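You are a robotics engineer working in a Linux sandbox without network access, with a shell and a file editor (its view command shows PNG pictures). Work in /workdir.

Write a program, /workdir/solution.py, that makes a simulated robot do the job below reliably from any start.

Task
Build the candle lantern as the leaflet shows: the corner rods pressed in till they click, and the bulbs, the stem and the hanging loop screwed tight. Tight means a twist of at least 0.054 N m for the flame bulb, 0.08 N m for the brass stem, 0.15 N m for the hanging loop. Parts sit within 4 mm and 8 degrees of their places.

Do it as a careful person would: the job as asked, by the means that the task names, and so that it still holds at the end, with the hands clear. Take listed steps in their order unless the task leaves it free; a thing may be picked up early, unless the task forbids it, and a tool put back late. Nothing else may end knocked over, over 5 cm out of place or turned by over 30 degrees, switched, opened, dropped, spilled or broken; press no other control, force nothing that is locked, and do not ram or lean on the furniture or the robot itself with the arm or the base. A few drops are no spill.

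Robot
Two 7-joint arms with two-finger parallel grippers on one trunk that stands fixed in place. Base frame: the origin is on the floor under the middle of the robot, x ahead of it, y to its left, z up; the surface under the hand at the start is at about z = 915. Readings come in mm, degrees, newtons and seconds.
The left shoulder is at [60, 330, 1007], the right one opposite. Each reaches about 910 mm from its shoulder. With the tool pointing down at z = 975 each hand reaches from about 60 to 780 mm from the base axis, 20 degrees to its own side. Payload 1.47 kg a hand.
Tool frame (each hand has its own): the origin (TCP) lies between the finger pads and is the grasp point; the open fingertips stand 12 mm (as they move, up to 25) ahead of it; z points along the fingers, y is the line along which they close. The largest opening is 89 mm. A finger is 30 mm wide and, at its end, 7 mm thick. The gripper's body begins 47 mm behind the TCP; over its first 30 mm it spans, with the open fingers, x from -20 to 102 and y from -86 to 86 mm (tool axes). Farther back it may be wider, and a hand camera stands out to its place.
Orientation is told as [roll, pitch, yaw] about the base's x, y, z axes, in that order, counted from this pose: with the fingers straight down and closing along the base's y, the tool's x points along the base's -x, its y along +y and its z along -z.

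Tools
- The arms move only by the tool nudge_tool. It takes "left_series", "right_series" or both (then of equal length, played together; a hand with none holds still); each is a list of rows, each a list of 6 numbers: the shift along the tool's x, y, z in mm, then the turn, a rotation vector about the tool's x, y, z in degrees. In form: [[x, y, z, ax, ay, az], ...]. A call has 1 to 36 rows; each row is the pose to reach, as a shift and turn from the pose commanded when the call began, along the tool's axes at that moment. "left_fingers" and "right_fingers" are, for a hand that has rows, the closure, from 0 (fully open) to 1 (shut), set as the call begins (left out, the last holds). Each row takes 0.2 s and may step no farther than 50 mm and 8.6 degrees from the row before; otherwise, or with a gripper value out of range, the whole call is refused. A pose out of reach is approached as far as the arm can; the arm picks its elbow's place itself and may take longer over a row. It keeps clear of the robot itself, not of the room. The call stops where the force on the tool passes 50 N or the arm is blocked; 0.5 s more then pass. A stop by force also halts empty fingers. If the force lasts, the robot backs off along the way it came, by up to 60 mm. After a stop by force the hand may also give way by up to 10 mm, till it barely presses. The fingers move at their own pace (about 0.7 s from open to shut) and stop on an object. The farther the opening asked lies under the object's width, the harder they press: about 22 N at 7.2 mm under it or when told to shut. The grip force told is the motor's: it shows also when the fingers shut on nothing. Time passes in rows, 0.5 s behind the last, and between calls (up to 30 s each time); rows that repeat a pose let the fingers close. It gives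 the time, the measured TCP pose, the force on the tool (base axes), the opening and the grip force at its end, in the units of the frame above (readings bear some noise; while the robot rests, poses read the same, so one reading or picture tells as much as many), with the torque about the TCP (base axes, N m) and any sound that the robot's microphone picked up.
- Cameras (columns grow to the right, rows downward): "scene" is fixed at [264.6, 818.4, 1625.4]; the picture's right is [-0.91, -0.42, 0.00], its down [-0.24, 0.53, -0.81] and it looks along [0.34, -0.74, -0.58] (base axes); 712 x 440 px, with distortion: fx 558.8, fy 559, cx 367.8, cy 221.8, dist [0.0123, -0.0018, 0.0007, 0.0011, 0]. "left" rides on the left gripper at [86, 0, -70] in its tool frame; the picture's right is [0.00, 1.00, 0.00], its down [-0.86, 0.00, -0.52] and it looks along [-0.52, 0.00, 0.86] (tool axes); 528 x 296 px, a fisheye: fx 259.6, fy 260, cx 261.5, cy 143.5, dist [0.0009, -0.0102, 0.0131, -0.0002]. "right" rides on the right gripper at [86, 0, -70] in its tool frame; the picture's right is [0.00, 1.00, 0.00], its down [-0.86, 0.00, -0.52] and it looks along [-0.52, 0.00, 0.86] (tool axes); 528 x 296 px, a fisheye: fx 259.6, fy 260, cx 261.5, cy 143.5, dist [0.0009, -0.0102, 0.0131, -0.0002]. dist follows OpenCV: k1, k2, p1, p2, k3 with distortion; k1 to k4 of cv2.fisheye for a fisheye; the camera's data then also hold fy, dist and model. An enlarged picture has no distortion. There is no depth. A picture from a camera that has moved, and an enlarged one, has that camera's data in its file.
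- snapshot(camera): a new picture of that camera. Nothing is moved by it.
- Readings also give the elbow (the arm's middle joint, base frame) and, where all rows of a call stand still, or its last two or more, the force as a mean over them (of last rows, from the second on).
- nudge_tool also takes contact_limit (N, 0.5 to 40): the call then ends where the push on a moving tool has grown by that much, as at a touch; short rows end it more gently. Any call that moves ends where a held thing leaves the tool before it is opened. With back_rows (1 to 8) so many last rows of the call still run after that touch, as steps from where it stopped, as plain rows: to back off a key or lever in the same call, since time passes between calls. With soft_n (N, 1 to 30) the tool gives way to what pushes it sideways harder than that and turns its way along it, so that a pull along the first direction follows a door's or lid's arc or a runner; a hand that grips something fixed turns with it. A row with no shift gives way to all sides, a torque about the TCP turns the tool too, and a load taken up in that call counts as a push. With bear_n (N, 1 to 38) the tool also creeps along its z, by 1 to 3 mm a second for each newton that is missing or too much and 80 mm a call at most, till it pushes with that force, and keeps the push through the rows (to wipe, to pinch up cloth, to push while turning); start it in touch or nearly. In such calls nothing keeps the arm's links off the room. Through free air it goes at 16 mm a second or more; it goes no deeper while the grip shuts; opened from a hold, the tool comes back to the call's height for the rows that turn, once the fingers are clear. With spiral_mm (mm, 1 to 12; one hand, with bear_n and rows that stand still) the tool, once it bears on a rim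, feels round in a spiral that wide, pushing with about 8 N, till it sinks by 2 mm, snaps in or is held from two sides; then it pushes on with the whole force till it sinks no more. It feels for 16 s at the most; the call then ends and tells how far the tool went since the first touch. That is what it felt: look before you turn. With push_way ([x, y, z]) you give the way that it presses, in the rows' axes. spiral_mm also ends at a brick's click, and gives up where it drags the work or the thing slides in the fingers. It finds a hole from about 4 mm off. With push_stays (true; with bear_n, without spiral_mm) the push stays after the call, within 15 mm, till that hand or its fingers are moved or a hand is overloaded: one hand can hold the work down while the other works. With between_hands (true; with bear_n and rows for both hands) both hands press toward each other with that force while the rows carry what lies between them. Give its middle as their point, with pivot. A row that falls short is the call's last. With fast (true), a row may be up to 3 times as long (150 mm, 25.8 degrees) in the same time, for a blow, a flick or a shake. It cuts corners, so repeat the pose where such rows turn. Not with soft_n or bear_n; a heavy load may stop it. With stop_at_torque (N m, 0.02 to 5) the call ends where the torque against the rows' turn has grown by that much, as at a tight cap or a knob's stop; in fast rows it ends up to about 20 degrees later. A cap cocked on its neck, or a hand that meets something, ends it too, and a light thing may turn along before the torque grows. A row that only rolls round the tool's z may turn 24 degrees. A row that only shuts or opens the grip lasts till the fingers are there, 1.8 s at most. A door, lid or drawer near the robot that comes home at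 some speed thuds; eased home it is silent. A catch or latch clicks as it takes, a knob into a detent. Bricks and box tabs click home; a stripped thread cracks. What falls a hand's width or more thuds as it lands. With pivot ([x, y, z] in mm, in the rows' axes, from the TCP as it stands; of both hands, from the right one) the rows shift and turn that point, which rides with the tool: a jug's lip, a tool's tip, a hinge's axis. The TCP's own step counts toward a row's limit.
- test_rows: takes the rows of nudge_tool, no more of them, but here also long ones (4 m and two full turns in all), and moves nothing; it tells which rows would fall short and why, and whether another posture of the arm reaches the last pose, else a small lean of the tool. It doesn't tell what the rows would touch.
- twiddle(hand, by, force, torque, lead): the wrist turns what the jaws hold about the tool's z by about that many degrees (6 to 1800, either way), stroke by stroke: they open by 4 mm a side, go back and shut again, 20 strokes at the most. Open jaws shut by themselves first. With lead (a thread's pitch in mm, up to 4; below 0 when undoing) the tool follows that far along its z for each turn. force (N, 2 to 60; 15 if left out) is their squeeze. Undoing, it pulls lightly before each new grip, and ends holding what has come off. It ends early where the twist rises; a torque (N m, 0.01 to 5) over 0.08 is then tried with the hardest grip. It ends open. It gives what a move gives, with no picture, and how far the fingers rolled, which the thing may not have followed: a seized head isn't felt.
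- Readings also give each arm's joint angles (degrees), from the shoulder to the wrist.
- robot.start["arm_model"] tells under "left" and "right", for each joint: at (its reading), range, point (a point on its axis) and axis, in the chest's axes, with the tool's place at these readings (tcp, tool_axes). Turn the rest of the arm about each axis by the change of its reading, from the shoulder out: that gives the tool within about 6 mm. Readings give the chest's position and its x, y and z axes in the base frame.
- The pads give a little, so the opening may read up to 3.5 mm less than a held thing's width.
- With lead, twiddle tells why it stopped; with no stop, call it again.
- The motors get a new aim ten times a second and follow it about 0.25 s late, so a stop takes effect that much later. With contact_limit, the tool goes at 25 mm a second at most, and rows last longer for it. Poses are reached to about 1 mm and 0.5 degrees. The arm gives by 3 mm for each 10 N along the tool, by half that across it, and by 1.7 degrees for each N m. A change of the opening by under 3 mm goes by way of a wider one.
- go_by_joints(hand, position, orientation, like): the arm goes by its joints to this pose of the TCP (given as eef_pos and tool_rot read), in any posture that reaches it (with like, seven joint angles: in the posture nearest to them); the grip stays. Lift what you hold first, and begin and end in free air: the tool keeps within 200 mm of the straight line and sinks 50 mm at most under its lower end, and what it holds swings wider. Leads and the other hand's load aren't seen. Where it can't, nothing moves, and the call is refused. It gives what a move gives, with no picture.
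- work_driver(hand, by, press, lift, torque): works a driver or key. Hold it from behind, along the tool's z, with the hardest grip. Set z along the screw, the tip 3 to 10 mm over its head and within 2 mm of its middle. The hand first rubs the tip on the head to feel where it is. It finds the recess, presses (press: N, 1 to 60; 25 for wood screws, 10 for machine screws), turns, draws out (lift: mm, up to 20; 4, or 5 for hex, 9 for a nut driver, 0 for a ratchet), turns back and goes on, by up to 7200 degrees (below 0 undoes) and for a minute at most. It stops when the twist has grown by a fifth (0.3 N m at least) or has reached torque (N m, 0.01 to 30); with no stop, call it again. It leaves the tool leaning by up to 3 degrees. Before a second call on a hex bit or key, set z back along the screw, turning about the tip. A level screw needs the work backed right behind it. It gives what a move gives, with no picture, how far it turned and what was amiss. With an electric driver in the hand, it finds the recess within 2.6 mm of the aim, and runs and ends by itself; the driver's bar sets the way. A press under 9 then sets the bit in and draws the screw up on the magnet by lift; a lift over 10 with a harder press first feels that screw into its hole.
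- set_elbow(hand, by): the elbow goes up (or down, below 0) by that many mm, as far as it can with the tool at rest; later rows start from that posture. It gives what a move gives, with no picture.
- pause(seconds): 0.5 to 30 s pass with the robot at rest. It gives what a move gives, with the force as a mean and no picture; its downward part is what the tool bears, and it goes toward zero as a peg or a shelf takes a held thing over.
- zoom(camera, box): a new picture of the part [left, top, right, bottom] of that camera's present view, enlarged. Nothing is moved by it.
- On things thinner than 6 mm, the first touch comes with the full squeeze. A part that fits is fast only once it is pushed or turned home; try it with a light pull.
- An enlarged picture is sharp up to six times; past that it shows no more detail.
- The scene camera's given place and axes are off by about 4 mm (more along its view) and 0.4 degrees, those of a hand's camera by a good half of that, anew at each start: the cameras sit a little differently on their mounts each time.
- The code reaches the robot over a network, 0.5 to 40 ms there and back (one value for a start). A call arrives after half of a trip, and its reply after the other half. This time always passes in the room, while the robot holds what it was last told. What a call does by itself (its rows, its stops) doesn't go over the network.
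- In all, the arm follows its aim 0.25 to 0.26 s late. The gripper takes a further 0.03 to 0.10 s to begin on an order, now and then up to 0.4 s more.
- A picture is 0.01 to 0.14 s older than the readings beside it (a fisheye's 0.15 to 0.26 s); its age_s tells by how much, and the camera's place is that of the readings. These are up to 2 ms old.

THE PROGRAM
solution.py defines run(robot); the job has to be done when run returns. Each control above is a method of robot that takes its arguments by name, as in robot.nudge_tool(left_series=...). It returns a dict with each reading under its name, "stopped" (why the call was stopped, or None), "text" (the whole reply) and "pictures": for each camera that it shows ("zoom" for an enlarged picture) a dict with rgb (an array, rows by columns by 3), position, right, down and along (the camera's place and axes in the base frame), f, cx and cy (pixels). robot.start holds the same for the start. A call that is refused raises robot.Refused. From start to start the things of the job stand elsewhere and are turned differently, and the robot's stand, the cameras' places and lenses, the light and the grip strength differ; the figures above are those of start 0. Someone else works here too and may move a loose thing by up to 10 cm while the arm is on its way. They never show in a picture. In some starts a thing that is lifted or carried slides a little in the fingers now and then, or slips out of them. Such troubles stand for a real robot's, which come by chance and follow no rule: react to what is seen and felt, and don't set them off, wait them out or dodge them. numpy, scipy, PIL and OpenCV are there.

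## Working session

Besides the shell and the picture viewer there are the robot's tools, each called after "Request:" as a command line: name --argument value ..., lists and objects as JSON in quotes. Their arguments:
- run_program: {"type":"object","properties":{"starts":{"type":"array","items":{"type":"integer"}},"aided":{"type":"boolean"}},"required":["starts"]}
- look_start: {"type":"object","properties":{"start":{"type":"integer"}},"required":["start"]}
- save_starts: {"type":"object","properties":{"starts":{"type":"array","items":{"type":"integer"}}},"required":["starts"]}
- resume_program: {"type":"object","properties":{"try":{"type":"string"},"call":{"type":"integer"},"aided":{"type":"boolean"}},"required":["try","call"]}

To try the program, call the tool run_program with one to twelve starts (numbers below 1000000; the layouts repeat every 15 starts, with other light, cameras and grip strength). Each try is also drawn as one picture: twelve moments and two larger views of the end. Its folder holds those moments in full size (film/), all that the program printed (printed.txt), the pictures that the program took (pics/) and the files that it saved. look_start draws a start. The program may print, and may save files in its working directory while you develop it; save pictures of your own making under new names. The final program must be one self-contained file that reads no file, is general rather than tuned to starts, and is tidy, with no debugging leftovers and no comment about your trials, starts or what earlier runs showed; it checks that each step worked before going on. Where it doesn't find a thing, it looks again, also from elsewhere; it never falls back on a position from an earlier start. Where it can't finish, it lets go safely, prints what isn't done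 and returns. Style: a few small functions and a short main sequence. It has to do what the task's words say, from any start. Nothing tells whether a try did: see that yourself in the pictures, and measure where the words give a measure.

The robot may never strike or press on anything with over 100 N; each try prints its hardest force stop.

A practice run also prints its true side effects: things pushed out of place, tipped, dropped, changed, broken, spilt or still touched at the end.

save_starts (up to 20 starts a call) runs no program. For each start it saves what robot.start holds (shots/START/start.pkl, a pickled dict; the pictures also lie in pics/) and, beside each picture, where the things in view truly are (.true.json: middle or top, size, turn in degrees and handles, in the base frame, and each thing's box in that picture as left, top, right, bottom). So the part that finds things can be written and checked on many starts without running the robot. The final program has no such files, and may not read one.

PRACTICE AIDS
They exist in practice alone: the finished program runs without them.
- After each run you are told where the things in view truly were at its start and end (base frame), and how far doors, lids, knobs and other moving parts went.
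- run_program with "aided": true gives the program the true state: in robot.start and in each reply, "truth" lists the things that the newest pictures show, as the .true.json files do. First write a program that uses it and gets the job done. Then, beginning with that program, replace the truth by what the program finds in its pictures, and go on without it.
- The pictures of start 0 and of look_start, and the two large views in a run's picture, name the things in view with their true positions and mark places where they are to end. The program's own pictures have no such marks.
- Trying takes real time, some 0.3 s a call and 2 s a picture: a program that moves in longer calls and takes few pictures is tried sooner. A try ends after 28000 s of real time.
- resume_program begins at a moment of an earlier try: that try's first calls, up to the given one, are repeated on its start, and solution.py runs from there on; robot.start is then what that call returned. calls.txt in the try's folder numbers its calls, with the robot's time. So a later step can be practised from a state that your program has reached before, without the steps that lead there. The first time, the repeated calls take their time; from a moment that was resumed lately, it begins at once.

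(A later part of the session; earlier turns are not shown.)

View /workdir/v/ends037b.png

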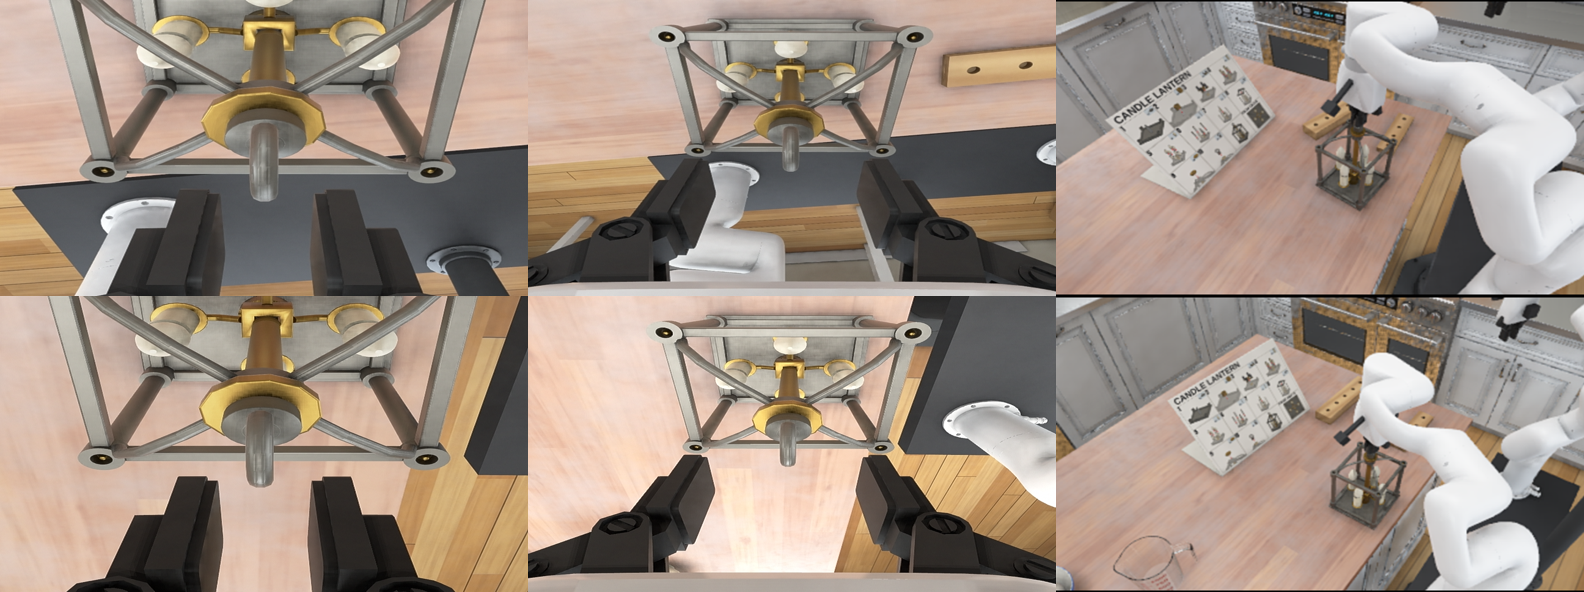

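Request:
run_program --starts '[152,153]'

```text
start 152: the program ran to its end; ended at 1317 s after 667 calls; force stops 0; side effects: none; picture: runs/038_start152/film.png
truly, at the start (base frame, mm): lantern base middle [519.0, 131.0, 951.0], turned -144.0 degrees; brass spacer middle [744.0, 132.0, 926.0], turned 3.0 degrees; candle arm cross middle [662.0, 366.0, 945.0], turned 106.0 degrees; candle sleeve middle [758.0, -232.0, 937.0], turned -38.0 degrees; candle sleeve middle [667.0, 17.0, 937.0], turned 95.0 degrees; candle sleeve middle [770.0, -67.0, 937.0], turned -154.0 degrees; candle sleeve middle [355.0, -178.0, 937.0], turned -127.0 degrees; arched top frame middle [464.0, 378.0, 945.0], turned -74.0 degrees; brass rosette middle [686.0, 168.0, 919.0], turned -82.0 degrees; flame bulb middle [369.0, 8.0, 944.0], turned -75.0 degrees; corner rod middle [646.0, -83.0, 1004.0], turned 168.0 degrees; flame bulb middle [326.0, 167.0, 944.0], turned 143.0 degrees; corner rod middle [635.0, -132.0, 1004.0], turned 168.0 degrees; flame bulb middle [330.0, -93.0, 944.0], turned -63.0 degrees; corner rod middle [625.0, -181.0, 1004.0], turned 168.0 degrees; flame bulb middle [502.0, -170.0, 944.0], turned 97.0 degrees
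truly, at the end (base frame, mm): lantern base middle [519.0, 131.0, 951.0], turned -144.0 degrees; brass spacer middle [519.0, 130.0, 935.0], turned -17.0 degrees; candle arm cross middle [519.0, 131.0, 976.0], turned 36.0 degrees; candle sleeve middle [492.0, 168.0, 983.0], turned 7.0 degrees; candle sleeve middle [546.0, 94.0, 983.0], turned 93.0 degrees; candle sleeve middle [556.0, 158.0, 983.0], turned -144.0 degrees; candle sleeve middle [482.0, 103.0, 983.0], turned -104.0 degrees; arched top frame middle [519.0, 131.0, 1111.0], turned -144.0 degrees; brass rosette middle [518.0, 131.0, 1145.0], turned -14.0 degrees; flame bulb middle [492.0, 168.0, 1024.0], turned 126.0 degrees; corner rod middle [533.0, 223.0, 1012.0], turned -173.0 degrees; flame bulb middle [546.0, 94.0, 1024.0], turned -32.0 degrees; corner rod middle [611.0, 116.0, 1012.0], turned 168.0 degrees; flame bulb middle [482.0, 104.0, 1024.0], turned 125.0 degrees; corner rod middle [505.0, 38.0, 1012.0], turned 156.0 degrees; flame bulb middle [557.0, 158.0, 1024.0], turned -49.0 degrees
The spacer is in its place.
The cross is in its place.
The sleeve is in its place.
The sleeve is in its place.
The sleeve is in its place.
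The sleeve is in its place.
The bulb is in its place, tight after 891 degrees.
The bulb is in its place, tight after 884 degrees.
The bulb is in its place, tight after 899 degrees.
The bulb is in its place, tight after 910 degrees.
The rod is in its place.
The rod is in its place.
The rod is in its place.
The rod is in its place.
The stem is in its place, tight after 1478 degrees.
The top frame is in its place.
The rosette is in its place.
The loop is in its place, tight after 1550 degrees.
The lantern is built.

start 153: the program ran to its end; ended at 1886 s after 968 calls; force stops 0; side effects: none; picture: runs/038_start153/film.png
truly, at the start (base frame, mm): lantern base middle [654.0, -26.0, 951.0], turned 67.0 degrees; brass spacer middle [506.0, 0.0, 926.0], turned 11.0 degrees; candle arm cross middle [664.0, 307.0, 945.0], turned -131.0 degrees; candle sleeve middle [698.0, -260.0, 937.0], turned -114.0 degrees; candle sleeve middle [403.0, -69.0, 937.0], turned -74.0 degrees; candle sleeve middle [520.0, -183.0, 937.0], turned 13.0 degrees; candle sleeve middle [331.0, -244.0, 937.0], turned -7.0 degrees; arched top frame middle [455.0, 290.0, 945.0], turned -99.0 degrees; brass rosette middle [518.0, -83.0, 919.0], turned 173.0 degrees; flame bulb middle [336.0, -364.0, 926.0], turned -79.0 degrees; corner rod middle [592.0, -205.0, 1004.0], turned 180.0 degrees; flame bulb middle [513.0, -264.0, 944.0], turned 168.0 degrees; corner rod middle [592.0, -255.0, 1004.0], turned 180.0 degrees; flame bulb middle [501.0, -369.0, 944.0], turned -60.0 degrees; corner rod middle [592.0, -305.0, 1004.0], turned 180.0 degrees; flame bulb middle [368.0, -162.0, 944.0], turned -81.0 degrees
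truly, at the end (base frame, mm): lantern base middle [430.0, 70.0, 951.0], turned 130.0 degrees; brass spacer middle [430.0, 70.0, 935.0], turned 106.0 degrees; candle arm cross middle [430.0, 69.0, 976.0], turned -141.0 degrees; candle sleeve middle [394.0, 40.0, 983.0], turned -71.0 degrees; candle sleeve middle [465.0, 98.0, 983.0], turned -79.0 degrees; candle sleeve middle [458.0, 34.0, 983.0], turned 35.0 degrees; candle sleeve middle [401.0, 105.0, 983.0], turned 6.0 degrees; arched top frame middle [429.0, 69.0, 1111.0], turned -140.0 degrees; brass rosette middle [429.0, 70.0, 1145.0], turned -160.0 degrees; flame bulb middle [394.0, 40.0, 1024.0], turned 158.0 degrees; corner rod middle [422.0, -23.0, 1012.0], turned 159.0 degrees; flame bulb middle [466.0, 98.0, 1024.0], turned -78.0 degrees; corner rod middle [337.0, 77.0, 1012.0], turned 177.0 degrees; flame bulb middle [401.0, 105.0, 1024.0], turned -138.0 degrees; corner rod middle [523.0, 62.0, 1012.0], turned -97.0 degrees; flame bulb middle [459.0, 33.0, 1024.0], turned 103.0 degrees
The spacer is in its place.
The cross is in its place.
The sleeve is in its place.
The sleeve is in its place.
The sleeve is in its place.
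The sleeve is in its place.
The bulb is in its place, tight after 905 degrees.
The bulb is in its place, tight after 905 degrees.
The bulb is in its place, tight after 884 degrees.
The bulb is in its place, tight after 891 degrees.
The rod is in its place.
The rod is in its place.
The rod is in its place.
The rod is in its place.
The stem is in its place, tight after 1415 degrees.
The top frame is in its place.
The rosette is in its place.
Trying again: the loop slipped out of the fingers.
Trying again: the loop slipped out of the fingers.
Trying again: no hand can take the loop to its place.
Trying again: no hand can take the loop to its place.
Trying again: no hand can take the loop to its place.
Trying again: no hand can take the loop to its place.
Trying again: no hand can take the loop to its place.
Gave up: no hand can take the loop to its place. Not done: loop.
```

```bash
cd /workdir && cmp solution.py final_037.py && echo same && ls runs/038_start153/film && tail -n 6 runs/038_start153/calls.txt | cut -c1-160
```

```text
same
00_0s.png
01_38s.png
02_82s.png
03_153s.png
04_216s.png
05_338s.png
06_469s.png
07_973s.png
08_1153s.png
09_1349s.png
10_1676s.png
11_1886s.png
963 1863.5 s nudge_tool
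964 1863.5 s zoom
965 1880.8 s nudge_tool
966 1883.0 s nudge_tool
967 1885.2 s nudge_tool
968 1886.3 s nudge_tool
```

View /workdir/runs/038_start153/film.png

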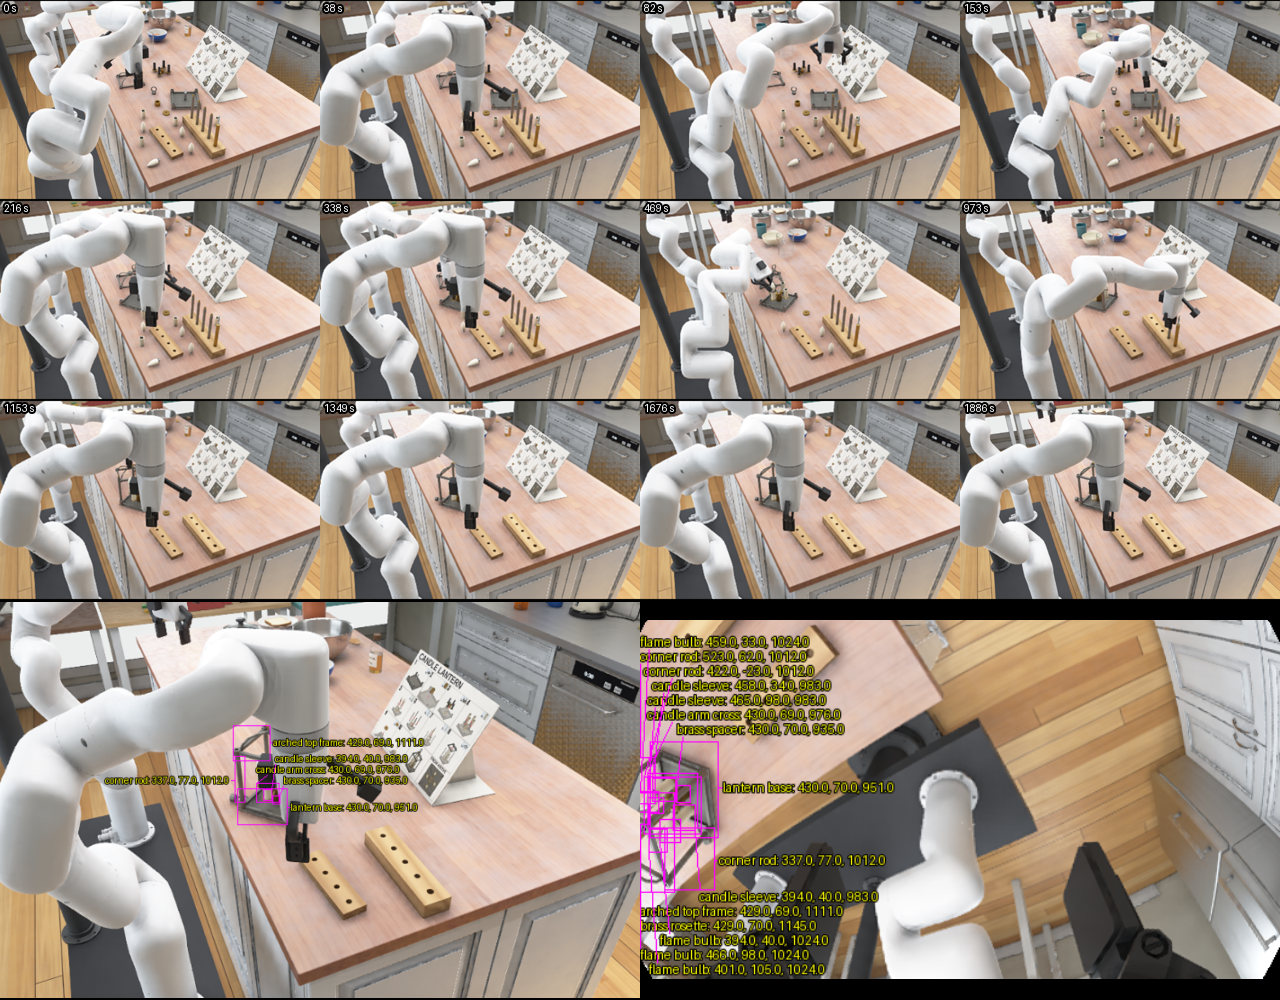

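View /workdir/runs/038_start152/film.png

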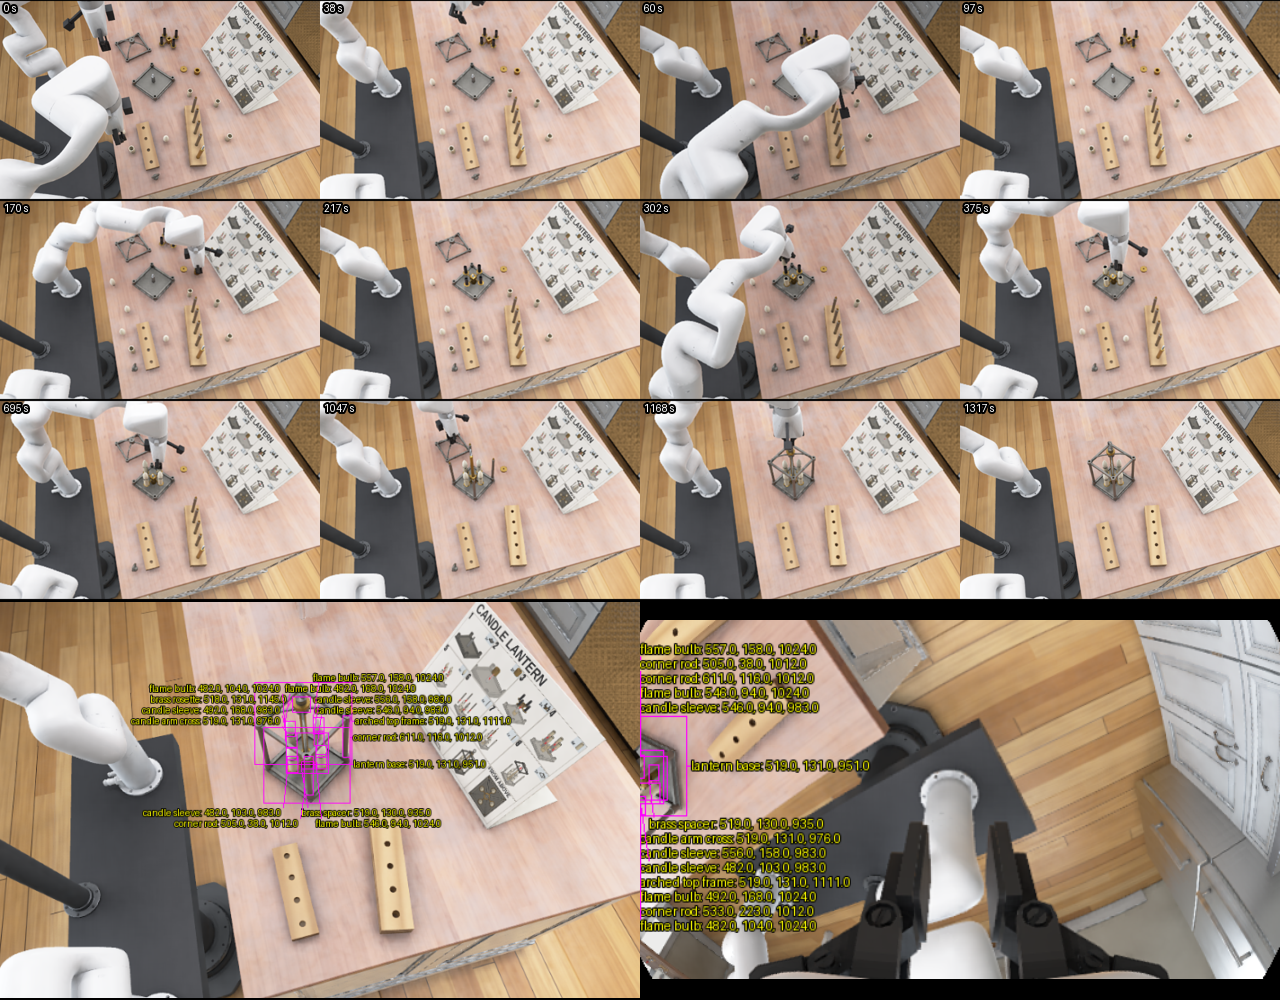

